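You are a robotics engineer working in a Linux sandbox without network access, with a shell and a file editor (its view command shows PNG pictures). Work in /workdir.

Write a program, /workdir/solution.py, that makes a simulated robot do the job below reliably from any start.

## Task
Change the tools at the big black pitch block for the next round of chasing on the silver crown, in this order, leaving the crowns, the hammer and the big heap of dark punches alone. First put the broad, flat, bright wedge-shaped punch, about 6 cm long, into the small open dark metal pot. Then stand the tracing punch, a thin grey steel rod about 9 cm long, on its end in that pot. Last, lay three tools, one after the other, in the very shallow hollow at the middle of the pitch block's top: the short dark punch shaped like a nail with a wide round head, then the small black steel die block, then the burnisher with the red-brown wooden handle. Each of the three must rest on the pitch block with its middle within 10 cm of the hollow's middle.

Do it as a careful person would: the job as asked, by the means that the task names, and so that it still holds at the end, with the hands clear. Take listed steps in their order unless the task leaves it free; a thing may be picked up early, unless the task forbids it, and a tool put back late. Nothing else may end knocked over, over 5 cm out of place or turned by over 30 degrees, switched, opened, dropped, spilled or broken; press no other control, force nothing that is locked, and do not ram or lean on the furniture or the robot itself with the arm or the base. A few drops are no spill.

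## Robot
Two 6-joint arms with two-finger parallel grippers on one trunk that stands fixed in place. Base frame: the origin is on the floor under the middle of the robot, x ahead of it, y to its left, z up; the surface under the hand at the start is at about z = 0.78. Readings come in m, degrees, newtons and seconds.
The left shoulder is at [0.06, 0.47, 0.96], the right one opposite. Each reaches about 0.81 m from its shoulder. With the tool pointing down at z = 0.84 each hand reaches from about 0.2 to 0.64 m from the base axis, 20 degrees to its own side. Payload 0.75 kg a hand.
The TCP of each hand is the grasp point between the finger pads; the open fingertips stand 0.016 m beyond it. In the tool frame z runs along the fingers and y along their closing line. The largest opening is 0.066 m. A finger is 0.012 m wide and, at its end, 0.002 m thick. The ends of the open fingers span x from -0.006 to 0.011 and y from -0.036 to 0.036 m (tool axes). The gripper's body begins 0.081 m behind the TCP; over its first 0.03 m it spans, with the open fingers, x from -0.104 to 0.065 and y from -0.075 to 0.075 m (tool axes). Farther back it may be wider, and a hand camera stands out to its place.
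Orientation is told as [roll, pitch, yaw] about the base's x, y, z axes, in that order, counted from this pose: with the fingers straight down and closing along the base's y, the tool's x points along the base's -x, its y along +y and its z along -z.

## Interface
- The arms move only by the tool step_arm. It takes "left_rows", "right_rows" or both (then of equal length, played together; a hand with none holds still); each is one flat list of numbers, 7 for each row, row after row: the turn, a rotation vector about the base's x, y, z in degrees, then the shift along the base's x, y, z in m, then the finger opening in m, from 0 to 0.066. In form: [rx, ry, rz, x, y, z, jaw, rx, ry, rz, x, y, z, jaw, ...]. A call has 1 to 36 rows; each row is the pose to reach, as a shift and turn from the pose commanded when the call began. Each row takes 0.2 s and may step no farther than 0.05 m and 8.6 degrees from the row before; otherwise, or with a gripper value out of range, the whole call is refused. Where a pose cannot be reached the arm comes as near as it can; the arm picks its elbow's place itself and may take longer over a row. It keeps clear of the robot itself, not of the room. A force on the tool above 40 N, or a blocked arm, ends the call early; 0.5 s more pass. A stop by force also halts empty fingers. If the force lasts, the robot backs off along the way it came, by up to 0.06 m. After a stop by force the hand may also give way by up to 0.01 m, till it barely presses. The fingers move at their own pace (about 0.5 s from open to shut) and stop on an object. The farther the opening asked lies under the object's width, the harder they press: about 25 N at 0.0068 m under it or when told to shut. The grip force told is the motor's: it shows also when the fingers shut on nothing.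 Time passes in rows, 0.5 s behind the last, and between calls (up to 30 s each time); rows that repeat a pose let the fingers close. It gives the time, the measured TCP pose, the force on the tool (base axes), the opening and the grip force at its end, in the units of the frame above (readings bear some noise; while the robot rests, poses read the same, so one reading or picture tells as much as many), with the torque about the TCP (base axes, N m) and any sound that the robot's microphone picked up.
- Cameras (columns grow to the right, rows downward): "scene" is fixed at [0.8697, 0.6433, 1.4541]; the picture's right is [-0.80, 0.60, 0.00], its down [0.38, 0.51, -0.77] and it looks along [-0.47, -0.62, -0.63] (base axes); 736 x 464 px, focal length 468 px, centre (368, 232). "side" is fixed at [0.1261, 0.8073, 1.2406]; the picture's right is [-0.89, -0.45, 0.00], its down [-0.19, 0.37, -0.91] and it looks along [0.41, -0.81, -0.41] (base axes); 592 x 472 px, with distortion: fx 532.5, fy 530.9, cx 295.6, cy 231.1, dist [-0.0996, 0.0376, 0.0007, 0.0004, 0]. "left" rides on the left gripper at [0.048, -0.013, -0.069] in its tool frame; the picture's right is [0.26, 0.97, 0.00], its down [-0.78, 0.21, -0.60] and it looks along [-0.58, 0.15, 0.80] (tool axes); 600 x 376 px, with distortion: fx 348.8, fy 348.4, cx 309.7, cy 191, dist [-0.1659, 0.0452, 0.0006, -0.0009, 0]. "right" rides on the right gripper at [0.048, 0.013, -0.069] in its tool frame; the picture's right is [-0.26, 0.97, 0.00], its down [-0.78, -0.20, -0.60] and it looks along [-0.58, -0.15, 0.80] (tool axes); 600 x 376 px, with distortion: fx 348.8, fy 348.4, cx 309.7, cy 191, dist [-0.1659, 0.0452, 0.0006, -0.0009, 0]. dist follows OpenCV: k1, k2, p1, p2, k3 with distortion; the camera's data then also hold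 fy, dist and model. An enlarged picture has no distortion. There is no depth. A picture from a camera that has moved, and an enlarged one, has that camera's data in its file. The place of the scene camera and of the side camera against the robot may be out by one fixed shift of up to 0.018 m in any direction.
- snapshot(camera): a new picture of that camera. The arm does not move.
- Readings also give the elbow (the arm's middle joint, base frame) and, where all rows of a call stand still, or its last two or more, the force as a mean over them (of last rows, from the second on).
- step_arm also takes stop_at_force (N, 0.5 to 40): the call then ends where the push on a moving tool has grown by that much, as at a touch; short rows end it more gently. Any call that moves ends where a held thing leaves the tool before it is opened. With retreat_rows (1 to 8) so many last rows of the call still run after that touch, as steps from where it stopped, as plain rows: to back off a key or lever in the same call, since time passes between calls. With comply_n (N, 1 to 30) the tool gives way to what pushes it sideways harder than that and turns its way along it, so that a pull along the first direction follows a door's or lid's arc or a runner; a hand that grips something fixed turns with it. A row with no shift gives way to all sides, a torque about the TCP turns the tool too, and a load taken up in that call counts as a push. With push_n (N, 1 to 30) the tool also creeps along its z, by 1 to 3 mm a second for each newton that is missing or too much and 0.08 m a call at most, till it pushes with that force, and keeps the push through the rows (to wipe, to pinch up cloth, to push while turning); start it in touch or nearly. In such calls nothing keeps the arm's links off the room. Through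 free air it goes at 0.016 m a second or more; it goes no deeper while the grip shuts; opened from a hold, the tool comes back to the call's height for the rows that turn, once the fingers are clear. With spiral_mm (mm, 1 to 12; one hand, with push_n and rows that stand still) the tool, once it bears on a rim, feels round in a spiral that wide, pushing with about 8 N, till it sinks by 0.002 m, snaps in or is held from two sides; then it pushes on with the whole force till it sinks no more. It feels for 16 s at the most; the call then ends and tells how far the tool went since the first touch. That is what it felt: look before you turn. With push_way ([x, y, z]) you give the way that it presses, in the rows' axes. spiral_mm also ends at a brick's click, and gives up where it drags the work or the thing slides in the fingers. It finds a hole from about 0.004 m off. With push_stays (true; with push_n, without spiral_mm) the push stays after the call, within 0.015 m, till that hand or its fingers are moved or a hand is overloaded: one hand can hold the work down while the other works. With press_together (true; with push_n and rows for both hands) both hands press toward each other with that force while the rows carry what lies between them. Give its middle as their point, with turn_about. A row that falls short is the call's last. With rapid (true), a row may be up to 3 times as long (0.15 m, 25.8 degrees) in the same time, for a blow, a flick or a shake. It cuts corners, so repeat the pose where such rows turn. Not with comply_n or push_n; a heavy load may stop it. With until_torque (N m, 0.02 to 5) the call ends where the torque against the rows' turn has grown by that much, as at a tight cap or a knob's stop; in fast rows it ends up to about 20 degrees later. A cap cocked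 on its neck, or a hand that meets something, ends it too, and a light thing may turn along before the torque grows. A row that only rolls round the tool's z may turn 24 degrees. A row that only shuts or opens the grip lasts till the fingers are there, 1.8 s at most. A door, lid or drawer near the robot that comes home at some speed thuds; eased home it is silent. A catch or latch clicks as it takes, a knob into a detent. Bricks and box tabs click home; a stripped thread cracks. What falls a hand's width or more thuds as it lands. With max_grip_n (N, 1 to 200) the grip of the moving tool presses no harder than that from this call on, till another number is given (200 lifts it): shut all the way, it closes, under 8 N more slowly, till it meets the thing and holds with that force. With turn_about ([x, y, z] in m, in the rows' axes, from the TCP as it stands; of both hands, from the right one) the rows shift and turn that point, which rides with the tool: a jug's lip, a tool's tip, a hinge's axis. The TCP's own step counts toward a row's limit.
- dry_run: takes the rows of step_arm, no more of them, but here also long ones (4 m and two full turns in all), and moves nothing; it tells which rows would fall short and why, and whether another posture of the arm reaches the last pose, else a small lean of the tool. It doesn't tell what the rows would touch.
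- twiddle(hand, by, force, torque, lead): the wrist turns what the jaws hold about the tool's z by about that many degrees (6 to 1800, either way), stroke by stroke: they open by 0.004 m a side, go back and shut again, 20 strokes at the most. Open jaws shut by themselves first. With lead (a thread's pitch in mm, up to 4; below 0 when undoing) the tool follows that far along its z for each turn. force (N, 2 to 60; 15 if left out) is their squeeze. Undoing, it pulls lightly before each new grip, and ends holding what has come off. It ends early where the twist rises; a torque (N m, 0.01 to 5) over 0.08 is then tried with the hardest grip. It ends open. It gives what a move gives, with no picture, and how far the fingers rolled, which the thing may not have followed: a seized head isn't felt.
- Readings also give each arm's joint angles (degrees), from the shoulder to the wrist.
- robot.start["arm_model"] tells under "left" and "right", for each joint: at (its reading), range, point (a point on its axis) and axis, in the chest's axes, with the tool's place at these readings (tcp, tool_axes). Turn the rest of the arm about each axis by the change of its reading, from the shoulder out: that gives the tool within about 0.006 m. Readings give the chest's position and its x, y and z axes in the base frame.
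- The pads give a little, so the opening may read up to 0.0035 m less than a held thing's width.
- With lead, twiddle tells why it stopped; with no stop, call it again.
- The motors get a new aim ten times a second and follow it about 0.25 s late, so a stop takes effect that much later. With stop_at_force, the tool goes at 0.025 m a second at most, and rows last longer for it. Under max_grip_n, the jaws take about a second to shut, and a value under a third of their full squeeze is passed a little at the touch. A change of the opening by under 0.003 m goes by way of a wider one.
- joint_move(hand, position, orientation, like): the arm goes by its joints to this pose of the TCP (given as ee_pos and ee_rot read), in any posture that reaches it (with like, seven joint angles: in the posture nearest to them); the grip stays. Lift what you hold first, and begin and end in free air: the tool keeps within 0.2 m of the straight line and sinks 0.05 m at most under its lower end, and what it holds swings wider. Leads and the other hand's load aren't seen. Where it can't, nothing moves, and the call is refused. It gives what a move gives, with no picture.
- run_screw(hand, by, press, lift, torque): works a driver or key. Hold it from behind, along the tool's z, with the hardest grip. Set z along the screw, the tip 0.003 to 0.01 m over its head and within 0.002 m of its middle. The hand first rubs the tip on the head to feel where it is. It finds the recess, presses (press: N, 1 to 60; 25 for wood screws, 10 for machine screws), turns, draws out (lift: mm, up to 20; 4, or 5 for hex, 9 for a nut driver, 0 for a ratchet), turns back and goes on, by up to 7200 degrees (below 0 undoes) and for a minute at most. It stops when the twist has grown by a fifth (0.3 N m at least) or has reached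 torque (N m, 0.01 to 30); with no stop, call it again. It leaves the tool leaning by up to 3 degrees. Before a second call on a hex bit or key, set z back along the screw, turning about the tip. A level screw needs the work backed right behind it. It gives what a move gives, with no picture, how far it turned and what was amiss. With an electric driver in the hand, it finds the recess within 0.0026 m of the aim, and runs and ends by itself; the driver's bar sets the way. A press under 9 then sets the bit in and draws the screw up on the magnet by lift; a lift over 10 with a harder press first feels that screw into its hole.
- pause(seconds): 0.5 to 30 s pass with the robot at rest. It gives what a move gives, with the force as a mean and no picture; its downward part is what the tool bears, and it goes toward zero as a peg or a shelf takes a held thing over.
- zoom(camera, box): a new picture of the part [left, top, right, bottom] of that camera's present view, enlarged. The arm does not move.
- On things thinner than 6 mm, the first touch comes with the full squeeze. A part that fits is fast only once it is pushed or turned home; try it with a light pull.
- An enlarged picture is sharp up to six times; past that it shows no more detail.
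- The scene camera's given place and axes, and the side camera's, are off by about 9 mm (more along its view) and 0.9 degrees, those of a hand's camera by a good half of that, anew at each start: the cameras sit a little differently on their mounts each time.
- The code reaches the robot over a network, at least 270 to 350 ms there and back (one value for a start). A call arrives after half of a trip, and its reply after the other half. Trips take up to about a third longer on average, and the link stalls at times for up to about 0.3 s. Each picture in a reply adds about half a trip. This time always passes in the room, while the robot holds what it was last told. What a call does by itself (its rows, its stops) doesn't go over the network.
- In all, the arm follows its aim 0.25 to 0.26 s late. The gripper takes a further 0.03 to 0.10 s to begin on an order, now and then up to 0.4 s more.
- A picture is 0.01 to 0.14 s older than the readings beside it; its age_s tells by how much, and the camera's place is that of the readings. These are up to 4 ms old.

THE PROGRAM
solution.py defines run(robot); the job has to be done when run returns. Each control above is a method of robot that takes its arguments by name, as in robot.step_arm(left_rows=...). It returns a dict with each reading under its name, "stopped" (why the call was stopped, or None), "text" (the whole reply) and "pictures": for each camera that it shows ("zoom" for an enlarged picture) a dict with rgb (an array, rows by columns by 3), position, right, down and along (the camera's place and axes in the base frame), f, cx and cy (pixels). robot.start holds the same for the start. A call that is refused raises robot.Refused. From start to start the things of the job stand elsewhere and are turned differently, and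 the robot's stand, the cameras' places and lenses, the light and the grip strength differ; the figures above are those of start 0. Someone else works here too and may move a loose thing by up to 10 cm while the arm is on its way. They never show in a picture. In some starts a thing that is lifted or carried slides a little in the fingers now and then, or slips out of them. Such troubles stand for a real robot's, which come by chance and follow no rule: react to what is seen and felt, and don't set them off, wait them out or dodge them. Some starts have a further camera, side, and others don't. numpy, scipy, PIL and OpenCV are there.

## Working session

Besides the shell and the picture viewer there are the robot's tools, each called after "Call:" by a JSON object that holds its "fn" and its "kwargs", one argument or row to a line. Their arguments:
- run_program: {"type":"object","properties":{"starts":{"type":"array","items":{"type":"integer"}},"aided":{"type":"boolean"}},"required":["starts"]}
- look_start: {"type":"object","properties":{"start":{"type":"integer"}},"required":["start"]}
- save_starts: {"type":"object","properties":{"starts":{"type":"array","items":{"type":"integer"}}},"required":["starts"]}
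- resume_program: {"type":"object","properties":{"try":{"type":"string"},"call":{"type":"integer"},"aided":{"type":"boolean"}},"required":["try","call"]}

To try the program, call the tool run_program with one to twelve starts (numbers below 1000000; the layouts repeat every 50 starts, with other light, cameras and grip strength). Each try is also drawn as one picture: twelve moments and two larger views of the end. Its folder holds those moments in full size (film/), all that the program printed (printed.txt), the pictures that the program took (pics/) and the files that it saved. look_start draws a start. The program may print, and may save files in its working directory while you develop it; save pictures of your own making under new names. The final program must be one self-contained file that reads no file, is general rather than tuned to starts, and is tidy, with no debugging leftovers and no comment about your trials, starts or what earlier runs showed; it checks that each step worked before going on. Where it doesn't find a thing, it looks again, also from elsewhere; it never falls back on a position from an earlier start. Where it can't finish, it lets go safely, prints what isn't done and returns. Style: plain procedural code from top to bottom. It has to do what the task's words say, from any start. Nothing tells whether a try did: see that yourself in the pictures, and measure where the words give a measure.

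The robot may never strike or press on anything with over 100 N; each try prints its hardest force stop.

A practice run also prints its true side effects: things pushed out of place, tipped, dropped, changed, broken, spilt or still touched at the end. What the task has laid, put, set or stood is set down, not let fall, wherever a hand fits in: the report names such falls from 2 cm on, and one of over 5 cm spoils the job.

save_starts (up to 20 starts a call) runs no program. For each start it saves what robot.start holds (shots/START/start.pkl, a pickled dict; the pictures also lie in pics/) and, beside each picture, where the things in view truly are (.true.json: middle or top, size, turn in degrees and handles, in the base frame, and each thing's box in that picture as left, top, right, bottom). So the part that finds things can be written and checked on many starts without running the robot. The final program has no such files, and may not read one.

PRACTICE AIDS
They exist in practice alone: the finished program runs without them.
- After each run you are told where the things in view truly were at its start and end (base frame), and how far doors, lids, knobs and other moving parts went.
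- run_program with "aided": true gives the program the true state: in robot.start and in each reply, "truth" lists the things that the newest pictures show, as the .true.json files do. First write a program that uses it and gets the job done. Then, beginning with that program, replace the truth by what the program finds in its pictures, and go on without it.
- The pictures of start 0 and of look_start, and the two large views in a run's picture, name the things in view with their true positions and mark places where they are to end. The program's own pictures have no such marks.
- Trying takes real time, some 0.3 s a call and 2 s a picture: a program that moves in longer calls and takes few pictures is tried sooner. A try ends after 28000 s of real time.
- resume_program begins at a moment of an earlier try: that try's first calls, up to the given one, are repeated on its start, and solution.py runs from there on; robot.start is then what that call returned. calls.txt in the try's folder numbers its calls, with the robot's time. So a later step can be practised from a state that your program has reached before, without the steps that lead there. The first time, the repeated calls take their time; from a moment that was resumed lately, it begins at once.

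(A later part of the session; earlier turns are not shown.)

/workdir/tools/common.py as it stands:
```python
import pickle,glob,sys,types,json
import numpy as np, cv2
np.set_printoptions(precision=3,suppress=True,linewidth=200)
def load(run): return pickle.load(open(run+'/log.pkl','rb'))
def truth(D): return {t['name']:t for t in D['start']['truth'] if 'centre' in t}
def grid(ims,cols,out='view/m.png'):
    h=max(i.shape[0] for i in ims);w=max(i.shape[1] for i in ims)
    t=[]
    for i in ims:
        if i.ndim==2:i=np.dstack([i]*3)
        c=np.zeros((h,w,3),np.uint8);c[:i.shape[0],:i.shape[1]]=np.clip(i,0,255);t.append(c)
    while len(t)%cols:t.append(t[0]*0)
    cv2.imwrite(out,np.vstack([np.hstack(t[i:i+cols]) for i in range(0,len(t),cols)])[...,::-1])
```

```bash
cd /workdir && cat src/c_plan.py src/d_scene.py
```

```text
# ---------------------------------------------------------------- room for the hand

HAND_BODY = np.transpose(combinations([-0.104, -0.05, 0.01, 0.065], [-0.075, -0.025, 0.025, 0.075], [-0.081, -0.15]))
HAND_BODY = np.r_[HAND_BODY, [[0.052, 0, -0.06]]]


def fingertip_corners(jaw):
    return FINGERTIP + np.transpose(combinations([-0.005, 0.005], [-jaw / 2 - 0.002, jaw / 2 + 0.002], [0]))


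def carried(pos, axes, points):
    """Points that ride with the tool, in the base frame."""
    return pos[..., None, :] + points @ back(axes)


def held_points(held):
    return held.pos + surface_points(held.name) @ held.axes.T


def surface_points(name):
    rings = SHAPES[name]
    if name == "burnisher":
        rings = np.r_[rings, [rings[-1] * (0, 0.2, 0.2) + (0.078, 0, -0.005)]]
    steps = [np.linspace(a, b, int(length(a[0] - b[0]) / 0.008) + 2) for a, b in zip(rings[:-1, ::2], rings[1:, ::2])]
    return np.concatenate(steps).reshape(-1, 3)


def headroom(job, points):
    """How far the lowest of some points stays above the block, the pot with its punches, and flat things on the bench."""
    if job.block is None:
        return points[..., 2].min(-1) - 0.87
    roof = np.where(inside_block(job.block, points) > -0.012, 0.859, 0.802)
    if "pot" in job.things:
        roof = np.where(length(points[..., :2] - job.things["pot"].pose[:2]) < 0.055, 0.865, roof)
    return (points[..., 2] - roof).min(-1)


def obstacles(job, near, but):
    """Points on the block's sides and on the loose things around a place."""
    angles = np.arange(0, 360, 2.0)
    radii = np.interp(angles, np.linspace(0, 360, len(BLOCK_RADII)), BLOCK_RADII)[:, None] - BLOCK_INSETS[:4]
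    clouds = [placed(turn("z", angles)[:, None, :, 0] * radii[..., None] + BLOCK_LEVELS[:4, None] * UP, job.block).reshape(-1, 3), job.specks]
    clouds += [placed(surface_points(name), thing.pose) for name, thing in job.things.items() if name != but]
    clouds += [job.things["pot"].pose[:3] + stance.points for stance in job.potted.values()]
    points = np.concatenate(clouds)
    return points[length(points - near) < 0.2]


def hand_gap(pos, axes, jaw, points):
    """How far the fingers and the hand's body stay from obstacle points."""
    x, y, z = np.moveaxis((points - pos[..., None, :]) @ axes, -1, 0)
    behind = FINGERTIP[2] - z
    outside = lambda *sides: length(np.maximum(np.stack(sides, -1), 0)) + np.minimum(np.max(sides, 0), 0)
    fingers = outside(-behind, np.abs(x - FINGERTIP[0]) - 0.005 - 0.25 * behind, np.abs(y) - jaw / 2 - 0.002 - 0.45 * behind, behind - 0.1)
    body = outside(z + 0.081, x - 0.065, -0.104 - x, np.abs(y) - 0.075, -0.25 - z)
    return np.minimum(fingers, body - 0.005).min(-1, initial=1.0)


def shortfall(value, wanted, least):
    """A cost that is nil from the wanted value up, 1 at the least one, and endless below it."""
    return np.where(value < least, np.inf, (np.maximum(wanted - value, 0) / (wanted - least)) ** 2)


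def reach_cost(arm, *poses):
    """The cost of some poses that follow each other closely, by the joints' room."""
    qs = np.array([inverse(arm, pos, axes) for pos, axes in poses])
    return np.where(np.ptp(qs, axis=0).max(-1) < 90, shortfall(joint_margin(qs).min(0), 14, 0), np.inf)


def hand_cost(job, pos, axes, jaw, points):
    return (3 * shortfall(hand_gap(pos, axes, jaw, points), 0.018, 0.002)
            + shortfall(headroom(job, carried(pos, axes, HAND_BODY)), 0.02, 0.002))


def cheapest(costs, count):
    order = np.argsort(costs)[:count]
    return order[np.isfinite(costs[order])]


def travel(job, arm, pos, axes, jaw=None):
    """Goes up, across and down to a pose, as high as the hand and its load need."""
    points = np.r_[HAND_BODY, fingertip_corners(JAW_OPEN), held_points(arm.held) if arm.held else np.zeros((0, 3))]
    share = np.linspace(0, 1, 31)[:, None]

    def upright(at, facing):
        lift = np.clip(0.88 - carried(at, facing, points)[:, 2].min(), 0, 0.11)
        return np.clip(inverse(arm, at + share[::5] * lift * UP, facing), JOINT_LOW - 4, JOINT_HIGH + 4)

    rise, sink = upright(arm.pos, arm.axes), upright(pos, axes)[::-1]
    for bump in range(0, 33, 2):
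        across = rise[-1] + share * (sink[0] - rise[-1]) + np.sin(np.pi * share) * [0, bump, 0, 0, 0, 0]
        room = headroom(job, carried(*forward(arm, across), points))
        if room.min() >= min(room[0], room[-1], 0.025) - 0.003:
            break
    return follow(arm, np.r_[rise[1:], across[1:], sink[1:]], jaw, 0.025 if arm.held else 0.04)


def park(job, arm):
    """Takes an arm to its own side, clear of the bench and of the other arm."""
    pos = arm.shoulder + (0.27, -0.03 * arm.side, 0.08)
    if length(arm.pos - pos) > 0.03:
        travel(job, arm, pos, tool_axes(0, 10))


def free_way(job, arm):
    park(job, job.arms[arm is job.arms[0]])


def viewpoint(job, arm, target, distance, roll=None):
    """The cost and the pose of the best place from which the hand's camera looks steeply at a target."""
    outward = np.degrees(np.arctan2(*(target - arm.shoulder)[1::-1]))
    heading, tilt, rolls = combinations(outward + np.arange(-60, 61, 20), np.arange(-20, 56, 7.5), np.arange(-160, 181, 20))
    axes = tool_axes(heading, tilt, rolls)
    sight = axes @ ((-0.28, 0.07 * arm.side, 0.96) if arm.held else (-0.47, 0.12 * arm.side, 0.87))
    pos = target - distance * sight - axes @ arm.camera_pos
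    q = inverse(arm, pos, axes)
    cost = (5 * (1 + sight[:, 2]) + np.abs(q - arm.q).max(-1) / 150 + shortfall(joint_margin(q), 12, 0)
            + shortfall(headroom(job, carried(pos, axes, np.r_[HAND_BODY, fingertip_corners(JAW_OPEN)])), 0.04, 0.02)
            + shortfall(length(pos[:, :2]), 0.33, 0.27) + (0 if roll is None else np.abs(q[:, 5] - roll) / 25))
    best = np.argmin(cost)
    return cost[best], pos[best], axes[best]


def look_at(job, arm, target, distance, roll=None):
    """Takes a view of a target, from farther off where there is no room. Returns None if it is out of reach."""
    for farther in (0, 0.06, 0.14):
        cost, pos, axes = viewpoint(job, arm, np.array(target), distance + farther, roll)
        if np.isfinite(cost):
            free_way(job, arm)
            travel(job, arm, pos, axes, None if arm.held else JAW_OPEN)
            return take_view(arm)
    return None


# ---------------------------------------------------------------- where things are

ERROR_SPREAD = np.array([1.2, 0.8, 0.9, 2.5, 1.6, 2.2, 0.5, 0.5, 0.5, 1.0, 0.7, 1.5])


def rest_height(job, name, point):
    return float(ground(job.block, point)) - SHAPES[name][..., 2].min()


def off_sight(view, seen, point):
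    """How far a point lies from the line of sight through a seen one."""
    return length(np.cross(point[:3] - view.pos, seen[:3] - view.pos)) / length(seen[:3] - view.pos)


def note(job, name, match, gate):
    """Adds a sighting to a thing's record; a thing that is not where it was gets a new record."""
    thing, view, pose = job.things.get(name), match.view, match.pose
    if thing is None or off_sight(view, pose, thing.pose) > gate:
        z = rest_height(job, name, pose[:3])
        thing = job.things[name] = SimpleNamespace(name=name, pose=np.r_[onto(view, pose[:3], z), z, pose[3]], sightings=[])
        job.records.append(thing)
    thing.sightings.append(SimpleNamespace(view=view, score=match.score, place=(pose[:3] - view.pos) @ view.axes,
                                           way=turn("z", pose[3])[:, 0] @ view.axes))


def calibrate(job):
    """Finds the errors of the arms, and the places of the things, with which all lines of sight meet."""
    seen = [[(i, s) for i, thing in enumerate(job.records) for s in thing.sightings if s.view.arm is arm] for arm in job.arms]
    seen = [(np.array([i for i, _ in pairs], int), np.reshape([s.view.told for _, s in pairs], (-1, 6)),
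             np.reshape([s.place for _, s in pairs], (-1, 3))) for pairs in seen]
    heights = np.array([rest_height(job, thing.name, thing.pose[:3]) for thing in job.records])
    doubts = np.array([0.0008 if ground(job.block, thing.pose[:3]) == BENCH else 0.005 for thing in job.records])
    usual = np.array([[-20, 70, 95, 0, 65, 0], [0, 50, 70, 0, 45, 0], [20, 70, 95, 0, 65, 0]])

    def misfit(values):
        places = values[24:].reshape(-1, 3) / 1000
        terms = [(places[:, 2] - heights) / doubts]
        for arm, errors, (index, told, local) in zip(job.arms, values[:24].reshape(2, 12), seen):
            pos, axes = camera_pose(arm, told, errors)
            expected, distance = turned(back(axes), places[index] - pos), length(local)[:, None]
            terms += [(expected[:, :2] * local[:, 2:] / expected[:, 2:] - local[:, :2]) / (0.0005 + 0.003 * distance),
                      (length(expected) / distance[:, 0] - 1) / 0.07, errors / ERROR_SPREAD,
                      (forward(arm, usual + errors[:6])[0] - forward(arm, usual)[0]) / 0.007]
        return np.concatenate([term.ravel() for term in terms])

    values = np.concatenate([arm.errors for arm in job.arms] + [thing.pose[:3] * 1000 for thing in job.records])
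    for loss in ("soft_l1", "cauchy"):
        values = least_squares(misfit, values, loss=loss, f_scale=2.0, ftol=1e-3, max_nfev=20).x
    for arm, errors in zip(job.arms, values[:24].reshape(2, 12)):
        arm.errors = errors
        correct_arm(arm)
    for thing, place in zip(job.records, values[24:].reshape(-1, 3) / 1000):
        settle_pose(thing, place)


def settle_pose(thing, place):
    """Sets a thing on its newest line of sight, with its tip the way that most sightings say."""
    ways = []
    for sighting in thing.sightings:
        pos, axes = camera_pose(sighting.view.arm, sighting.view.told, sighting.view.arm.errors)
        ways.append(axes @ sighting.way * sighting.score ** 4 / length(sighting.place))
    sight = axes @ sighting.place / length(sighting.place)
    way = ways[-1] * np.sign(np.sum(ways, 0) @ ways[-1])
    thing.pose = np.r_[pos + sight * (sight @ (place - pos)), np.degrees(np.arctan2(way[1], way[0]))]


def spot_of(job, name, match):
    return onto(match.view, match.pose[:3], rest_height(job, name, match.pose[:3]))


def seek(job, view, name, centre, half):
    """The fair matches of a thing in a view around a place, on the bench or on the block, the best first."""
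    grounds = [False]
    if job.block is not None and name != "pot":
        inside = inside_block(job.block, np.asarray(centre))
        grounds = [on_block for on_block in (False, True) if (inside if on_block else -inside) > -half]
    matches = [match for on_block in grounds for match in detect(job.block, view, name, on_block, centre, half)]
    return sorted((match for match in matches if is_fair(name, match, half > 0.08)), key=lambda match: -match.score)


def is_fair(name, match, wide):
    if name == "pot":
        return match.score > 0.5 and match.alone > (0.5 if wide else 0.35)
    return match.score > 0.62 and match.seen > (0.85 if wide else 0.7) and (match.alone > 0.6 or not wide)


def is_another(job, name, match):
    """Whether a match lies on another thing, or another of the steel tools fits it better."""
    if name in ("pot", "burnisher"):
        return False
    middle = match.pose[:3]
    for other, thing in job.things.items():
        if other in ("pot", "burnisher") and min(off_sight(match.view, middle, p) for p in placed(surface_points(other), thing.pose)) < 0.008:
            return True
    rivals = [rival for other in SHAPES if other not in (name, "pot", "burnisher", *job.potted)
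              for rival in seek(job, match.view, other, spot_of(job, name, match), 0.015)]
    return any(rival.score > match.score and off_sight(match.view, middle, rival.pose) < 0.025 for rival in rivals)


def survey(job):
    """Looks over the bench with both hands, calibrates them on what they see, and finds the block and the tools."""
    over_bench, over_block = [], []
    for arm in job.arms[::-1]:
        spots = [(0.44, 0.1, 0), (0.64, 0.1, 0), (0.55, 0.08, 80), (0.48, 0.1, 150), (0.64, 0.1, -80), (0.5, 0.08, -150)]
        views = [look_at(job, arm, (x, arm.shoulder[1] - y * arm.side, BENCH), 0.34, roll * arm.side) for x, y, roll in spots]
        views = [view for view in views if view]
        find_fingertips(arm, views)
        over_bench += views
        spots = [(0.5, 0.04, 0.42, -150), (0.48, 0.05, 0.3, -60), (0.5, 0.0, 0.36, 20)]
        over_block += filter(None, [look_at(job, arm, (x, y * arm.side, BLOCK_TOP), far, roll * arm.side) for x, y, far, roll in spots])
    for names, on_block, views in ((("burnisher", "pot", "nail punch", "die block"), False, over_bench),
                                   (("broad punch", "tracing punch"), True, over_block)):
        for name in names:
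            first_sightings(job, name, on_block, views)
        if job.records:
            calibrate(job)
        for view in over_bench + over_block:
            correct_view(view)
        job.block = find_block(over_bench + over_block, job.block)
    job.specks = find_specks(job.block, over_block)


def first_sightings(job, name, on_block, views):
    """Takes the place at which the most views agree on a thing."""
    matches = [match for view in views for match in
               detect(job.block, view, name, on_block, (0.55, 0 if on_block else view.arm.shoulder[1] * 0.85), 0.27) if is_fair(name, match, True)]
    matches.sort(key=lambda match: -match.score)
    spots = [spot_of(job, name, match) for match in matches]
    groups = [{id(match.view): match for match, at in zip(matches[::-1], spots[::-1]) if length(at - spot) < 0.045} for spot in spots]
    groups = [sorted(group.values(), key=lambda match: -match.score) for group in groups]
    for group in sorted(groups, key=lambda group: -sum(match.score - 0.55 for match in group)):
        if not is_another(job, name, group[0]):
            for match in group:
                note(job, name, match, np.inf)
            return


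def see(job, view, name):
    """Finds a thing in a view at or near its last place and brings its pose up to date. Returns whether it was there."""
    place = job.things[name].pose
    for half in (0.02, 0.13) if view else ():
        for match in sorted(seek(job, view, name, place, half), key=lambda match: off_sight(view, match.pose, place) > 0.008):
            if off_sight(view, match.pose, place) < 0.008 or not is_another(job, name, match):
                note(job, name, match, 0.01)
                calibrate(job)
                return True
    return False


def arm_for(job, place):
    return min(job.arms, key=lambda arm: length(arm.shoulder[:2] - place[:2]))


def search(job, name, last_place):
    """Looks for a thing, first around its last place and then all over. Returns whether a close look confirmed it."""
    spots = np.transpose(combinations([0.4, 0.62], [-0.55, -0.35, -0.12, 0.12, 0.35, 0.52]))
    spots = spots[np.argsort(length(spots - last_place[:2]))]
    dismissed = np.zeros((0, 2))
    for count, spot in enumerate([last_place[:2], last_place[:2], *spots]):
        arm = arm_for(job, spot)
        view = look_at(job, arm, np.r_[spot, ground(job.block, spot)], 0.3, (-120, 0)[count % 2] * arm.side)
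        for match in seek(job, view, name, spot, 0.2)[:3] if view else ():
            place = spot_of(job, name, match)
            if length(dismissed - place).min(initial=1) < 0.015 or is_another(job, name, match):
                continue
            close = look_at(job, arm_for(job, place), np.r_[place, match.pose[2]], 0.19)
            for second in seek(job, close, name, place, 0.02)[:1] if close else ():
                if second.score > 0.7 and not is_another(job, name, second):
                    note(job, name, second, 0)
                    calibrate(job)
                    return True
            dismissed = np.r_[dismissed, [place]]
    return False
```

```bash
cd /workdir && cat src/e_job.py; cat exp/dbg.py; cat tools/build.sh
```

```text
# ---------------------------------------------------------------- choosing grips and places

# Where along a tool it is gripped, how wide the jaws come for it, and how wide they part to let it go.
GRIPS = {"broad punch": (-0.020, 0.034, 0.026), "tracing punch": (-0.028, 0.026, 0.028), "nail punch": (0.001, 0.028, 0.023),
         "die block": (0.0, 0.04, 0.032), "burnisher": (-0.02, 0.036, 0.027)}
# How far from the pot's middle a punch's foot is set, and by how many degrees it then leans toward the wall.
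FEEL_STEP = 0.0025
STANCES = {"broad punch": (0.008, 10), "tracing punch": (0.021, 6)}


def leans(thing):
    return len(thing.pose) > 4


def grip_pose(thing, axes, jaw):
    """The TCP that has the fingertips on the ground on both sides of a lying thing's grip."""
    grip = placed(np.array([GRIPS[thing.name][0], 0, 0]), thing.pose)
    tip_z = thing.pose[2] + SHAPES[thing.name][..., 2].min() - carried(np.zeros(3), axes, fingertip_corners(jaw) - FINGERTIP)[..., 2].min(-1)
    depth = 0.005 if leans(thing) else ((tip_z - grip[2]) / axes[..., 2, 2])[..., None]
    return grip + axes[..., 2] * depth - axes @ FINGERTIP


def hover_pose(pos, axes):
    return pos + 0.016 * UP - 0.075 * axes[..., 2] + 0.02 * axes[..., 0], axes


def hold_of(thing, pos, axes):
    """A thing's pose in the tool frame, once the closing fingers have centred and squared it."""
    lying = axes.T @ turn("zy", *thing.pose[3:])
    side = np.abs(lying[1, :2]).argmax()
    squared = Rotation.align_vectors([[0, np.sign(lying[1, side]), 0]], [lying[:, side]])[0].as_matrix() @ lying
    grip = np.array([GRIPS[thing.name][0], 0, 0])
    return SimpleNamespace(name=thing.name, axes=squared, pos=(placed(grip, thing.pose) - pos) @ axes * (1, 0, 1) - squared @ grip)


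def plan_pick(job, name, plan_put, arms):
    """The arm and the tool axes for picking a thing up so that it can be put down well, or None."""
    thing, jaw = job.things[name], GRIPS[name][1]
    quarter, skew, side, tilt, roll = combinations(range(0, 360, 90 if name == "die block" else 180), [-20, 0, 20] if name == "nail punch" else [0],
                                                   [-20, -10, 0, 10, 20], range(0, 52, 6), [0, 180])
    axes = turn("zxyz", thing.pose[3] + quarter + skew, side, -tilt, roll) @ TOOL_DOWN
    pos = grip_pose(thing, axes, jaw)
    points = obstacles(job, thing.pose[:3], name)
    plans = []
    for arm in arms:
        costs = (skew / 15) ** 2 + (side / 8) ** 2 + (tilt / 60) ** 2 + 0.2 * (quarter % 180 > 0) + reach_cost(arm, (pos, axes), hover_pose(pos, axes))
        some = cheapest(costs, 250)
        costs = costs[some] + hand_cost(job, pos[some], axes[some], jaw, points)
        for i in cheapest(costs, 60):
            if plans and costs[i] > min(plan.cost for plan in plans):
                break
            put = plan_put(job, arm, hold_of(thing, pos[some[i]], axes[some[i]]))
            if put:
                plans.append(SimpleNamespace(cost=costs[i] + put.cost, arm=arm, axes=axes[some[i]]))
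    return min(plans, key=lambda plan: plan.cost, default=None)


def pot_view_pose(pos, axes):
    return pos + 0.035 * UP - 0.1 * axes[..., 2], axes


def plan_standing(job, arm, held):
    """The pose that stands a held punch on its tip in the pot, leaning toward a free part of the wall, or None."""
    pot, (foot, lean) = job.things["pot"].pose[:3], STANCES[held.name]
    way, spin = combinations(range(0, 360, 10), [-20, 0, 20, 160, 180, 200])
    standing = turn("zyx", way, 90 + lean, spin)
    tip = SHAPES[held.name][-1].mean(0)
    axes = standing @ (held.axes @ turn("y", np.degrees(np.arctan2(-tip[2], tip[0])))).T
    feet = pot - POT_DEPTH * UP + foot * turn("z", way)[:, :, 0]
    pos = feet - axes @ (held.pos + held.axes @ tip)
    costs = (reach_cost(arm, (pos, axes), (pos + 0.065 * UP, axes), pot_view_pose(pos, axes))
             + 2 * np.sin(np.radians(spin)) ** 2 + np.where((axes[:, 2, 0] > 0) & (axes[:, 2, 2] < -0.4), 0, 3))
    for other in job.potted.values():
        costs += 8 * shortfall(np.abs((way - other.way + 180) % 360 - 180), 180, 80)
    some = cheapest(costs, 60)
    costs = costs[some] + hand_cost(job, pos[some], axes[some], GRIPS[held.name][2], obstacles(job, pot, held.name))
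    return next((SimpleNamespace(cost=costs[i], pos=pos[some[i]], axes=axes[some[i]], way=way[some[i]]) for i in cheapest(costs, 1)), None)


def plan_laying(job, arm, held):
    """The pose that lays a held tool on a free spot of the hollow, or None."""
    across, along, yaw, pitch = combinations(np.arange(-0.03, 0.031, 0.01), np.arange(-0.06, 0.071, 0.01), range(0, 360, 15),
                                             [0] if held.name == "burnisher" else [-14, 0, 14])
    axes = turn("z", yaw) @ held.axes.T @ turn("y", pitch)
    spots = placed(np.c_[across, along, np.full(len(yaw), HOLLOW)], job.block)
    own, jaw = held_points(held), GRIPS[held.name][2]
    pos = spots - axes @ held.pos
    pos[:, 2] = HOLLOW - (axes[:, 2] @ np.r_[own, fingertip_corners(0.015)].T).min(1)
    wanted = job.block[:2] + (0, arm.side * (0.04 if held.name == "burnisher" else 0.03))
    costs = (length(spots[:, :2] - wanted) / 0.05) ** 2 + (across / 0.05) ** 2 + (pitch / 16) ** 2 + reach_cost(arm, (pos, axes), (pos + 0.04 * UP, axes))
    points = obstacles(job, spots[0], held.name)
    points = points[inside_block(job.block, points) > 0.03]
    some = cheapest(costs, 500)
    gaps = cKDTree(np.r_[points[:, :2], [[9, 9]]]).query(carried(pos[some], axes[some], own[::3])[..., :2])[0].min(1)
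    costs = costs[some] + 4 * shortfall(gaps, 0.028, 0.005)
    some, costs = some[cheapest(costs, 60)], costs[cheapest(costs, 60)]
    costs = costs + hand_cost(job, pos[some], axes[some], jaw, points)
    return next((SimpleNamespace(cost=costs[i], pos=pos[some[i]], axes=axes[some[i]]) for i in cheapest(costs, 1)), None)


# ---------------------------------------------------------------- picking up and putting down

def feel_down(arm, pos, axes, above, beyond):
    """Lowers the tool past a pose in small steps till it bears on something, and eases off. Returns whether it does.

    No joint turns back on the way, so that friction stays the same and a growing lag or force means a touch.
    """
    step = inverse(arm, pos - FEEL_STEP * UP, axes) - inverse(arm, pos, axes)
    go_straight(arm, pos + above * UP, axes, step=0.012)
    lags, pushes = [], []
    for height in np.arange(above, -beyond, -FEEL_STEP)[1:]:
        aim = arm.sent + step
        aim[0] += np.clip(0.5 * (inverse(arm, pos + height * UP, axes)[0] - arm.q[0]), -0.1, 0.1)
        if not send(arm, aim[None], arm.jaw):
            return arm.pos[2] < pos[2] + above - FEEL_STEP
        lags.append(arm.pos[2] - pos[2] - height)
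        pushes.append(arm.push)
        if len(lags) > 2 and (lags[-1] - np.median(lags[:-2]) > 0.0055 or pushes[-1] - max(np.median(pushes[:-2]), 5) > 6):
            relax(arm)
            return True
    return False


def still_holds(arm):
    """Whether the load is still between the fingers; forgets it if not."""
    if arm.held and arm.width < 0.0015:
        print("The %s slipped out of the fingers." % arm.held.name)
        arm.held = None
    return arm.held is not None


def pick_up(job, name, plan_put):
    """Finds a tool and lifts it. Returns the arm that holds it, or None."""
    last_place = job.block
    for attempt in range(8):
        if name not in job.things and not search(job, name, job.lost_at.get(name, last_place)):
            return None
        plan = plan_pick(job, name, plan_put, job.arms)
        last_place = job.things[name].pose
        arm = plan.arm if plan else arm_for(job, last_place)
        if not see(job, look_at(job, arm, last_place[:3], 0.2), name):
            forget(job, name, last_place)
            continue
        plan = plan_pick(job, name, plan_put, job.arms)
        if plan is None:
            return None
        if plan.arm is arm and grasp(job, arm, name, plan.axes, attempt % 2):
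            return arm
    return None


def forget(job, name, place):
    job.things.pop(name, None)
    job.lost_at[name] = np.array(place)


def grasp(job, arm, name, axes, trusting):
    """Hovers, makes sure that the thing still lies there, and grips it with the fingertips on the ground."""
    jaw, planned = GRIPS[name][1], job.things[name].pose
    travel(job, arm, *hover_pose(grip_pose(job.things[name], axes, jaw), axes), JAW_OPEN)
    if not (see(job, take_view(arm), name) or trusting) or length(job.things[name].pose[:3] - planned[:3]) > 0.01:
        return False
    thing = job.things[name]
    pos = grip_pose(thing, axes, jaw)
    if go_straight(arm, pos + 0.032 * UP, axes, jaw) and feel_down(arm, pos, axes, 0.014, 0.018):
        held = hold_of(thing, arm.pos, arm.axes)
        set_jaw(arm, 0.0)
        if arm.width > 0.0025:
            arm.held = held
            forget(job, name, thing.pose)
            go_straight(arm, arm.pos + 0.04 * UP, axes, step=0.012)
            if still_holds(arm):
                return True
    set_jaw(arm, jaw)
    go_straight(arm, *hover_pose(pos, axes))
    return False


def carry(job, arm, pos, axes, straight=False):
    """Moves a held thing to a pose. Returns whether it got there; notes where the thing was lost if it did not."""
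    name = arm.held.name
    for _ in range(3):
        arrived = go_straight(arm, pos, axes, step=0.015) if straight else travel(job, arm, pos, axes)
        if not arrived:
            set_jaw(arm, 0.0)
        if not still_holds(arm):
            forget(job, name, arm.pos)
            return False
        if arrived:
            return True
    return False


def let_go(arm):
    set_jaw(arm, max(GRIPS[arm.held.name][2], arm.width + 0.008))
    arm.held = None
    go_straight(arm, arm.pos + 0.012 * UP - 0.05 * arm.axes[:, 2], arm.axes, step=0.012)


def put_in_pot(job, arm):
    """Stands the held punch in the pot. Returns whether it was set down there."""
    held = arm.held
    for _ in range(5):
        planned, plan = job.things["pot"].pose, plan_standing(job, arm, held)
        if plan is None or not carry(job, arm, *pot_view_pose(plan.pos, plan.axes)):
            return False
        if not see(job, take_view(arm), "pot") and not see(job, look_at(job, arm, planned[:3], 0.36), "pot"):
            return False
        shift = job.things["pot"].pose[:3] - planned[:3]
        if length(shift) < 0.012:
            break
    else:
        return False
    pos = plan.pos + shift
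    if not carry(job, arm, pos + 0.065 * UP, plan.axes, True):
        return False
    if not feel_down(arm, pos, plan.axes, 0.015, 0.018):
        return False
    job.potted[held.name] = SimpleNamespace(way=plan.way, points=carried(arm.pos, arm.axes, held_points(held)) - job.things["pot"].pose[:3])
    let_go(arm)
    look_at(job, arm, job.things["pot"].pose[:3], 0.18)
    return True


def lay_in_hollow(job, arm):
    """Lays the held tool in the hollow. Returns whether it is seen resting there afterwards."""
    held, plan = arm.held, plan_laying(job, arm, arm.held)
    if plan is None or not carry(job, arm, plan.pos + 0.05 * UP, plan.axes) or not feel_down(arm, plan.pos, plan.axes, 0.028, 0.018):
        return False
    middle, way = arm.pos + arm.axes @ held.pos, arm.axes @ held.axes[:, 0]
    job.things[held.name] = SimpleNamespace(name=held.name, pose=np.r_[middle, np.degrees(np.arctan2(way[1], way[0]))], sightings=[])
    job.records.append(job.things[held.name])
    let_go(arm)
    see(job, look_at(job, arm, middle, 0.2), held.name)
    return True


STEPS = [("broad punch", plan_standing, put_in_pot), ("tracing punch", plan_standing, put_in_pot),
         ("nail punch", plan_laying, lay_in_hollow), ("die block", plan_laying, lay_in_hollow), ("burnisher", plan_laying, lay_in_hollow)]


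def run(robot):
    job = SimpleNamespace(arms=[make_arm(robot, "left"), make_arm(robot, "right")], block=None, things={}, records=[], potted={},
                          lost_at={}, specks=np.zeros((0, 3)))
    survey(job)
    for name, plan_put, put in STEPS:
        for _ in range(4):
            arm = pick_up(job, name, plan_put)
            if arm is None or put(job, arm) or arm.held:
                break
        if arm is None or arm.held:
            print("Not done:", name)
            return
    for arm in job.arms:
        park(job, arm)


# ======== dev wrapper
import pickle,time,functools,traceback
_run=run
_out=open('trace.txt','w');_print=print
def print(*a,**k): _print(*a,**k,file=_out,flush=True)
_N={'pot':'punch pot','broad punch':'broad punch','tracing punch':'tracing punch','nail punch':'doming punch','die block':'steel die block','burnisher':'burnisher'}
_log=[];_S=SimpleNamespace(n=0,clock=0,truth={},depth=0,job=None)
def _f(v): return np.array2string(np.asarray(v,float),precision=1,suppress_small=True,max_line_width=300)
def _mm(p): return _f(np.r_[np.array(p[:3])*1000,p[3:]])
def _trace(name,show=lambda r,*a,**k:''):
    fn=globals()[name]
    @functools.wraps(fn)
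    def w(*a,**k):
        t=time.process_time();_S.depth+=1
        try: r=fn(*a,**k)
        finally: _S.depth-=1
        try: s=show(r,*a,**k)
        except Exception as e: s='ERR %r'%e
        print('#%3d t%5.0f %s%s -> %s %s (cpu %.1f)'%(_S.n,_S.clock,' '*_S.depth,name,r if isinstance(r,(bool,np.bool_,str)) or r is None else 'obj',s,time.process_time()-t));return r
    globals()[name]=w
def _thing(job,name):
    if name not in job.things: return name+' unknown'
    th=job.things[name];s='%s %s sc %s'%(name,_mm(th.pose),' '.join('%.2f'%x.score for x in th.sightings[-3:]))
    t=_S.truth.get(_N[name])
    return s+_true(name)
def _true(name):
    t=_S.truth.get(_N[name])
    return ' | true %s y%.0f t%.0f #%d'%(_mm(t['centre']),t['yaw'],t.get('tilt',0),t['n']) if t else ''
def _held(arm):
    if not arm.held: return ''
    h=arm.held;w=arm.axes@h.axes[:,0]
    return ' held %s y%.0f t%.0f'%(_mm(arm.pos+arm.axes@h.pos),np.degrees(np.arctan2(w[1],w[0])),-np.degrees(np.arcsin(w[2])))+_true(h.name)
def _inhand(r):
    for a in _S.job.arms:
        t=a.held and _S.truth.get(_N[a.held.name])
        if t and t['n']==_S.n:
            p,ax=forward(a,inverse(a,np.array(r[a.name+'_ee_pos']),turn('zyx',*r[a.name+'_ee_rot'][::-1])@TOOL_DOWN)+a.errors[:6])
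            c=(t['centre']-p)@ax*1000;o=getattr(a.held,'mon',None)
            if o is None or length(c-o)>3.5: print('   INHAND',a.held.name,'#%d'%_S.n,_f(c),'believed',_f(a.held.pos*1000),'w %.1f'%(r[a.name+'_grip_width']*1000),'' if o is None else 'SLID');a.held.mon=c
def _ax(axes):
    z=axes[:,2];return 'tilt %.0f head %.0f y.z %.2f x.z %.2f'%(np.degrees(np.arccos(-z[2])),np.degrees(np.arctan2(z[1],z[0])),axes[2,1],axes[2,0])
def run(robot):
    class W:
        start=robot.start;Refused=robot.Refused
        def __getattr__(s,k):
            fn=getattr(robot,k)
            def call(**kw):
                r=fn(**kw);_S.n+=1;_S.clock=r.get('clock',_S.clock)
                for t in r.get('truth') or []:
                    if 'centre' in t:
                        o=_S.truth.get(t['name']);busy=[_N[a.held.name] for a in (_S.job.arms if _S.job else []) if a.held]
                        if o and t['name'] in _N.values() and t['name'] not in busy and length(np.subtract(t['centre'],o['centre']))>0.009: print('   MOVED',t['name'],'#%d-%d'%(o['n'],_S.n),_mm(o['centre']),_mm(t['centre']),'yaw',o['yaw'],t['yaw'],'tilt',o.get('tilt'),t.get('tilt'))
                        _S.truth[t['name']]=dict(t,n=_S.n)
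                if k=='step_arm' and _S.job: _inhand(r)
                if k in('snapshot','zoom'):
                    _log.append(dict(kind='snap',h=kw['camera'],pic=r['pictures'][kw['camera'] if k=='snapshot' else 'zoom'],tag=str(_S.n),truth=r.get('truth'),zoom=k=='zoom',
                        arms={a.name:dict(errors=a.errors.copy(),width=a.width,camera_pos=a.camera_pos,held=a.held) for a in (_S.job.arms if _S.job else [])}))
                else:
                    _log.append(dict(kind=k,n=_S.n,r={a:b for a,b in r.items() if a not in('pictures',)}))
                    if r.get('stopped'): print('   STOP',_S.n,r['stopped'])
                    if 'sound' in r['text'] or 'hear' in r['text']: print('   SOUND',_S.n,[l for l in r['text'].split('\n') if 'sound' in l or 'hear' in l])
                return r
            return call
    def sv(r,job):
        return '\n'+'\n'.join('      '+_thing(job,n) for n in job.things)+'\n      block %s specks %d errors %s %s'%(_mm(job.block),len(job.specks),_f(job.arms[0].errors),_f(job.arms[1].errors))
    _sv=survey
    def sv2(job): _S.job=job;return _sv(job)
    globals()['survey']=sv2
    _trace('survey',sv)
    _trace('see',lambda r,job,view,name,*a:_thing(job,name))
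    _trace('search',lambda r,job,name,*a:_thing(job,name))
    _trace('plan_pick',lambda r,job,name,*a:'%s %s cost %.1f %s'%(name,r.arm.name,r.cost,_ax(r.axes)))
    _trace('feel_down',lambda r,arm,pos,axes,*a:'aim %s miss %s %s'%(_mm(pos),_mm(arm.pos-pos),_ax(axes))+_held(arm))
    _trace('grasp',lambda r,job,arm,name,*a:'%s w %.1f'%(name,arm.width*1000)+_held(arm))
    _trace('carry',lambda r,job,arm,pos,*a:'aim %s miss %s w %.1f'%(_mm(pos),_mm(arm.pos-pos),arm.width*1000)+_held(arm))
    for n in TRACE:
        if n in globals(): _trace(n)
    if 'STEPS' in globals():
        for i,st in enumerate(STEPS): STEPS[i]=tuple(globals().get(getattr(x,'__name__',''),x) if callable(x) else x for x in st)
    try: _run(W())
    except Exception: _print(traceback.format_exc());print(traceback.format_exc())
    finally:
        pickle.dump(dict(log=_log,start={k:v for k,v in robot.start.items() if k!='text'}),open('log.pkl','wb'))
        print('FINAL',' ; '.join(n[:5]+_true(n) for n in _N))
        print('END clock',_S.clock,'calls',_S.n,'cpu %.0f'%time.process_time())
TRACE=['put_in_pot','lay_in_hollow','let_go']
#!/bin/bash
cd /workdir; cat src/*.py > solution.py
[ -n "$1" ] && cat exp/$1.py >> solution.py
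python -c "import ast;ast.parse(open('solution.py').read())" && wc -l solution.py
```

```bash
cd /workdir; cat tools/fd.py; cat tools/dev.py; ls runs; cat runs/018_start69/trace.txt
```

```text
import sys,re;sys.path.insert(0,'tools')
from common import *
NAMES={'pot':'punch pot','broad punch':'broad punch','tracing punch':'tracing punch','nail punch':'doming punch','die block':'steel die block','burnisher':'burnisher'}
# every feel_down of some runs: z progress and Fz per step, the last one being the easing off
for run in sys.argv[1:]:
    D=load(run);R={l['n']:l['r'] for l in D['log'] if l['kind']=='step_arm'}
    L=open(run+'/trace.txt').read().split('\n');prev=0
    for i,l in enumerate(L):
        m=re.match(r'# *(\d+) t',l)
        if not m: continue
        n=int(m[1])
        if 'feel_down' in l:
            aim=np.array(re.search(r'aim \[(.*?)\]',l)[1].split(),float);miss=np.array(re.search(r'miss \[(.*?)\]',l)[1].split(),float)
            h=min(('left','right'),key=lambda h:np.linalg.norm(np.array(R[n][h+'_ee_pos'])*1000-aim))
            ks=[k for k in range(prev+1,n+1) if k in R];ks=ks if 'held' in l else ks[1:]
            z=np.array([R[k][h+'_ee_pos'][2] for k in ks])*1000;f=[R[k][h+'_ft_force'][2] for k in ks]
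            reach=np.hypot(aim[0]-60,abs(aim[1]-(470 if h=='left' else -470)))
            print(run[-2:],'%3d'%n,'put ' if 'held' in l else 'pick','r%.0f z%.0f miss%5.1f'%(reach,aim[2],miss[2]),'|',' '.join('%.1f/%.0f'%(-a,b) for a,b in zip(np.diff(z),f[1:])))
        prev=n
import sys;sys.path.insert(0,'tools')
from common import *
import time
for f in sorted(glob.glob('src/*.py')): exec(open(f).read())
NAMES={'pot':'punch pot','broad punch':'broad punch','tracing punch':'tracing punch','nail punch':'doming punch','die block':'steel die block','burnisher':'burnisher'}
class Fake:
    def __init__(s,start): s.start=start
    def joint_move(s,**k): return s.start
def old_views(run):
    D=load(run);rb=Fake(D['start']);arms={h:make_arm(rb,h) for h in('left','right')}
    V=[]
    for l in D['log']:
        if l['kind']=='snap':
            v=make_view(arms[l['h']],l['pic']);v.tag=l['tag'];V.append(v)
    T=truth(D);hol=np.array([t['top'] for t in D['start']['truth'] if t['name']=='pitch block hollow'][0])
    return arms,V,T,hol
def outline(im,m,col=(255,0,0)):
    cs,_=cv2.findContours((m>.5).astype(np.uint8),cv2.RETR_LIST,cv2.CHAIN_APPROX_NONE);im=np.ascontiguousarray(np.clip(im,0,255).astype(np.uint8));cv2.drawContours(im,cs,-1,col,1);return im
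def run_views(run):
    """views of a dbg run with the calibration that was current at the time"""
    D=load('runs/'+run);rb=Fake(D['start']);V={}
    for l in D['log']:
        if l['kind']=='snap' and not l.get('zoom') and l['h'] in('left','right'):
            arm=make_arm(rb,l['h']);a=l['arms'].get(l['h'])
            if a: arm.errors,arm.width,arm.camera_pos,arm.held=a['errors'],a['width'],a['camera_pos'],a['held']
            v=make_view(arm,l['pic']);v.truth={t['name']:t for t in l['truth'] or [] if 'centre' in t};v.tag=l['tag'];V[int(l['tag'])]=v
    hol=[t['top'] for t in D['start'].get('truth',[]) if t['name']=='pitch block hollow']
    return V,(np.r_[hol[0][:2],0,0] if hol else None),D
002_start0
003_start0
003_start3
003_start4
004_start0
004_start1
004_start12
004_start2
004_start7
004_start9
005_start19
006_start0
006_start1
006_start2
006_start7
007_start7
008_start7
009_start0
010_start13
010_start16
010_start18
010_start3
010_start4
010_start5
010_start52
010_start9
011_start0
012_start0
012_start1
013_start2
013_start3
013_start4
013_start5
013_start6
013_start7
013_start8
013_start9
014_start2
014_start9
015_start2
015_start9
016_start0
016_start2
016_start9
017_start2
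017_start7
017_start9
018_start60
018_start61
018_start62
018_start63
018_start64
018_start65
018_start66
018_start67
018_start68
018_start69
# 42 t   87 survey -> None 
      burnisher [ 626.5 -434.7  787.1    2.3] sc 0.91 0.91 0.89 | true [ 626. -434.  788.] y1 t3 #42
      pot [556.2 383.8 835.   24. ] sc 0.74 0.68 0.65 | true [559. 382. 807.] y128 t0 #42
      nail punch [461.2 381.5 785.3 166.6] sc 0.88 0.88 0.87 | true [463. 380. 785.] y166 t12 #42
      die block [403.1 403.3 787.8 133.5] sc 0.87 0.81 0.78 | true [405. 403. 788.] y132 t0 #42
      broad punch [476.4  80.9 855.2 -89.1] sc 0.84 0.81 0.75 | true [480.  80. 854.] y-90 t2 #42
      tracing punch [437.9 -39.7 853.8 -89.1] sc 0.80 0.74 0.66 | true [440. -40. 854.] y-90 t2 #42
      block [552.7  23.3   0.    0.4] specks 17 errors [-0.4  0.1 -0.2  1.7  1.3 -1.3  0.2  0.8 -0.1  0.3  0.   0.2] [ 0.9 -0.  -0.  -2.2 -0.   0.4 -0.1  0.1  0.   0.1  0.  -0.1] (cpu 52.3)
# 42 t   87 plan_pick -> obj broad punch left cost 1.2 tilt 30 head -89 y.z 0.00 x.z -0.50 (cpu 0.1)
# 44 t  119 see -> True broad punch [477.1  80.6 855.5 -90.5] sc 0.81 0.75 0.87 | true [480.  80. 854.] y-90 t2 #44 (cpu 0.6)
# 44 t  119 plan_pick -> obj broad punch left cost 1.2 tilt 30 head -91 y.z 0.00 x.z -0.50 (cpu 0.2)
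# 46 t  123  see -> True broad punch [477.2  80.7 855.7 -89.7] sc 0.75 0.87 0.91 | true [480.  80. 854.] y-90 t2 #46 (cpu 0.3)
# 56 t  136  feel_down -> True aim [477.1 106.  869.9] miss [ 1.6 -1.2  2.2] tilt 30 head -91 y.z 0.00 x.z -0.50 (cpu 0.0)
   INHAND broad punch #58 [-11.7   3.1  27.9] believed [-12.4  -0.   26.3] w 13.7 
# 58 t  140 grasp -> True broad punch w 13.7 held [476.9  82.2 892.8] y-91 t1 | true [480.  82. 891.] y-90 t1 #58 (cpu 0.4)
# 59 t  147  carry -> True aim [501.5 429.6 944. ] miss [ 0.2  1.1 -0.2] w 13.6 held [510.2 423.9 916.9] y139 t78 | true [512. 422. 916.] y138 t78 #59 (cpu 0.0)
# 60 t  147  see -> True pot [555.8 384.3 834.9  61.3] sc 0.68 0.65 0.65 | true [559. 382. 807.] y128 t0 #60 (cpu 0.6)
   INHAND broad punch #61 [-12.3  -1.1  28.8] believed [-12.4  -0.   26.3] w 13.7 SLID
# 61 t  150  carry -> True aim [557.7 382.7 906.3] miss [ 0.6  1.6 -0.8] w 13.7 held [566.8 377.4 878.7] y139 t78 | true [569. 377. 877.] y139 t78 #61 (cpu 0.0)
# 70 t  161  feel_down -> True aim [557.7 382.7 841.3] miss [2.3 1.2 1.6] tilt 48 head -40 y.z 0.00 x.z 0.74 held [568.7 376.9 816.1] y139 t78 | true [570. 376. 815.] y138 t77 #70 (cpu 0.1)
   INHAND broad punch #71 [-12.5   1.5  32.2] believed [-12.4  -0.   26.3] w 26.0 SLID
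# 72 t  165  let_go -> None  (cpu 0.0)
# 74 t  167 put_in_pot -> True  (cpu 0.8)
# 74 t  167 plan_pick -> obj tracing punch left cost 0.7 tilt 42 head -89 y.z 0.00 x.z -0.67 (cpu 0.2)
# 76 t  171 see -> True tracing punch [436.8 -38.4 854.  -89.8] sc 0.74 0.66 0.83 | true [440. -40. 854.] y-90 t2 #76 (cpu 0.6)
# 76 t  171 plan_pick -> obj tracing punch left cost 0.7 tilt 42 head -90 y.z 0.00 x.z -0.67 (cpu 0.2)
# 78 t  178  see -> True tracing punch [436.5 -38.8 855.6 -89.7] sc 0.66 0.83 0.90 | true [440. -40. 854.] y-90 t2 #78 (cpu 0.7)
# 88 t  191  feel_down -> True aim [436.3  -2.2 869. ] miss [ 1.5 -1.5  3. ] tilt 42 head -90 y.z 0.00 x.z -0.67 (cpu 0.0)
   INHAND tracing punch #90 [-15.4   2.4  37.7] believed [-15.   -0.   35.8] w 9.3 
# 90 t  195 grasp -> True tracing punch w 9.3 held [438.6 -37.4 892.2] y-90 t1 | true [441. -39. 891.] y-91 t4 #90 (cpu 0.8)
   INHAND tracing punch #91 [-16.   -1.1  39.3] believed [-15.   -0.   35.8] w 9.3 SLID
# 91 t  203  carry -> True aim [461.7 462.8 954.4] miss [1.3 0.4 0.5] w 9.3 held [477.7 451.5 921. ] y-31 t86 | true [480. 451. 918.] y-18 t95 #91 (cpu 0.0)
# 92 t  203  see -> True pot [555.8 383.4 835.2 145. ] sc 0.65 0.65 0.70 | true [559. 382. 807.] y128 t0 #92 (cpu 0.4)
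# 93 t  206  carry -> True aim [522.1 411.7 922.9] miss [1.3 0.8 0.2] w 9.3 held [537.9 400.7 889.1] y-35 t86 | true [541. 401. 886.] y-20 t95 #93 (cpu 0.0)
#102 t  216  feel_down -> True aim [522.1 411.7 857.9] miss [2.8 1.5 2.4] tilt 52 head -40 y.z 0.00 x.z 0.79 held [539.6 401.3 826.5] y-40 t86 | true [541. 401. 824.] y-30 t95 #102 (cpu 0.0)
#104 t  220  let_go -> None  (cpu 0.0)
#106 t  222 put_in_pot -> True  (cpu 0.5)
#106 t  222 plan_pick -> obj nail punch left cost 0.9 tilt 18 head -13 y.z 0.00 x.z -0.31 (cpu 0.1)
#108 t  225 see -> True nail punch [459.9 381.7 785.2 166.6] sc 0.88 0.87 0.86 | true [463. 380. 785.] y166 t12 #108 (cpu 0.3)
#108 t  225 plan_pick -> obj nail punch left cost 0.9 tilt 18 head -13 y.z 0.00 x.z -0.31 (cpu 0.2)
#110 t  230  see -> True nail punch [460.3 381.7 785.3 165.8] sc 0.87 0.86 0.71 | true [463. 380. 785.] y166 t12 #110 (cpu 0.4)
#119 t  242  feel_down -> True aim [458.  382.3 797.6] miss [1.4 0.1 2. ] tilt 18 head -13 y.z 0.00 x.z -0.31 (cpu 0.0)
   INHAND nail punch #121 [-0.3 -0.5 14.8] believed [ 3.5 -0.  13.9] w 7.0 
#121 t  246 grasp -> True nail punch w 7.0 held [460.3 383.4 826.8] y167 t-1 | true [464. 382. 827.] y166 t11 #121 (cpu 0.5)
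#122 t  250  carry -> True aim [561.4  83.9 912.5] miss [ 1.4  0.8 -3.3] w 7.0 held [563.6  84.3 894.9] y150 t-0 | true [567.  83. 894.] y150 t12 #122 (cpu 0.0)
#134 t  263  feel_down -> True aim [561.4  83.9 862.5] miss [ 1.7 -1.2  9.1] tilt 18 head -30 y.z 0.00 x.z -0.31 held [564.2  82.1 857.4] y150 t1 | true [567.  80. 857.] y150 t13 #134 (cpu 0.0)
   INHAND nail punch #135 [ 4.  10.8 23.7] believed [ 3.5 -0.  13.9] w 22.8 SLID
#136 t  267  let_go -> None  (cpu 0.0)
Traceback (most recent call last):
  File "solution.py", line 1137, in run
    try: _run(W())
         ~~~~^^^^^
  File "solution.py", line 1049, in run
    if arm is None or put(job, arm) or arm.held:
                      ~~~^^^^^^^^^^
  File "solution.py", line 1072, in w
    try: r=fn(*a,**k)
           ~~^^^^^^^^
  File "solution.py", line 1034, in lay_in_hollow
    see(job, look_at(job, arm, middle, 0.2), held.name)
    ~~~^^^^^^^^^^^^^^^^^^^^^^^^^^^^^^^^^^^^^^^^^^^^^^^^
  File "solution.py", line 1072, in w
    try: r=fn(*a,**k)
           ~~^^^^^^^^
  File "solution.py", line 770, in see
    calibrate(job)
    ~~~~~~~~~^^^^^
  File "solution.py", line 678, in calibrate
    settle_pose(thing, place)
    ~~~~~~~~~~~^^^^^^^^^^^^^^
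  File "solution.py", line 687, in settle_pose
    sight = axes @ sighting.place / length(sighting.place)
            ^^^^
UnboundLocalError: cannot access local variable 'axes' where it is not associated with a value

FINAL pot | true [558. 383. 807.] y128 t0 #138 ; broad | true [569. 374. 812.] y139 t64 #138 ; traci | true [541. 402. 824.] y-37 t96 #138 ; nail  | true [572.  92. 848.] y152 t91 #138 ; die b | true [405. 403. 788.] y132 t0 #138 ; burni | true [ 626. -434.  788.] y1 t3 #138
END clock 270.7 calls 138 cpu 60
```

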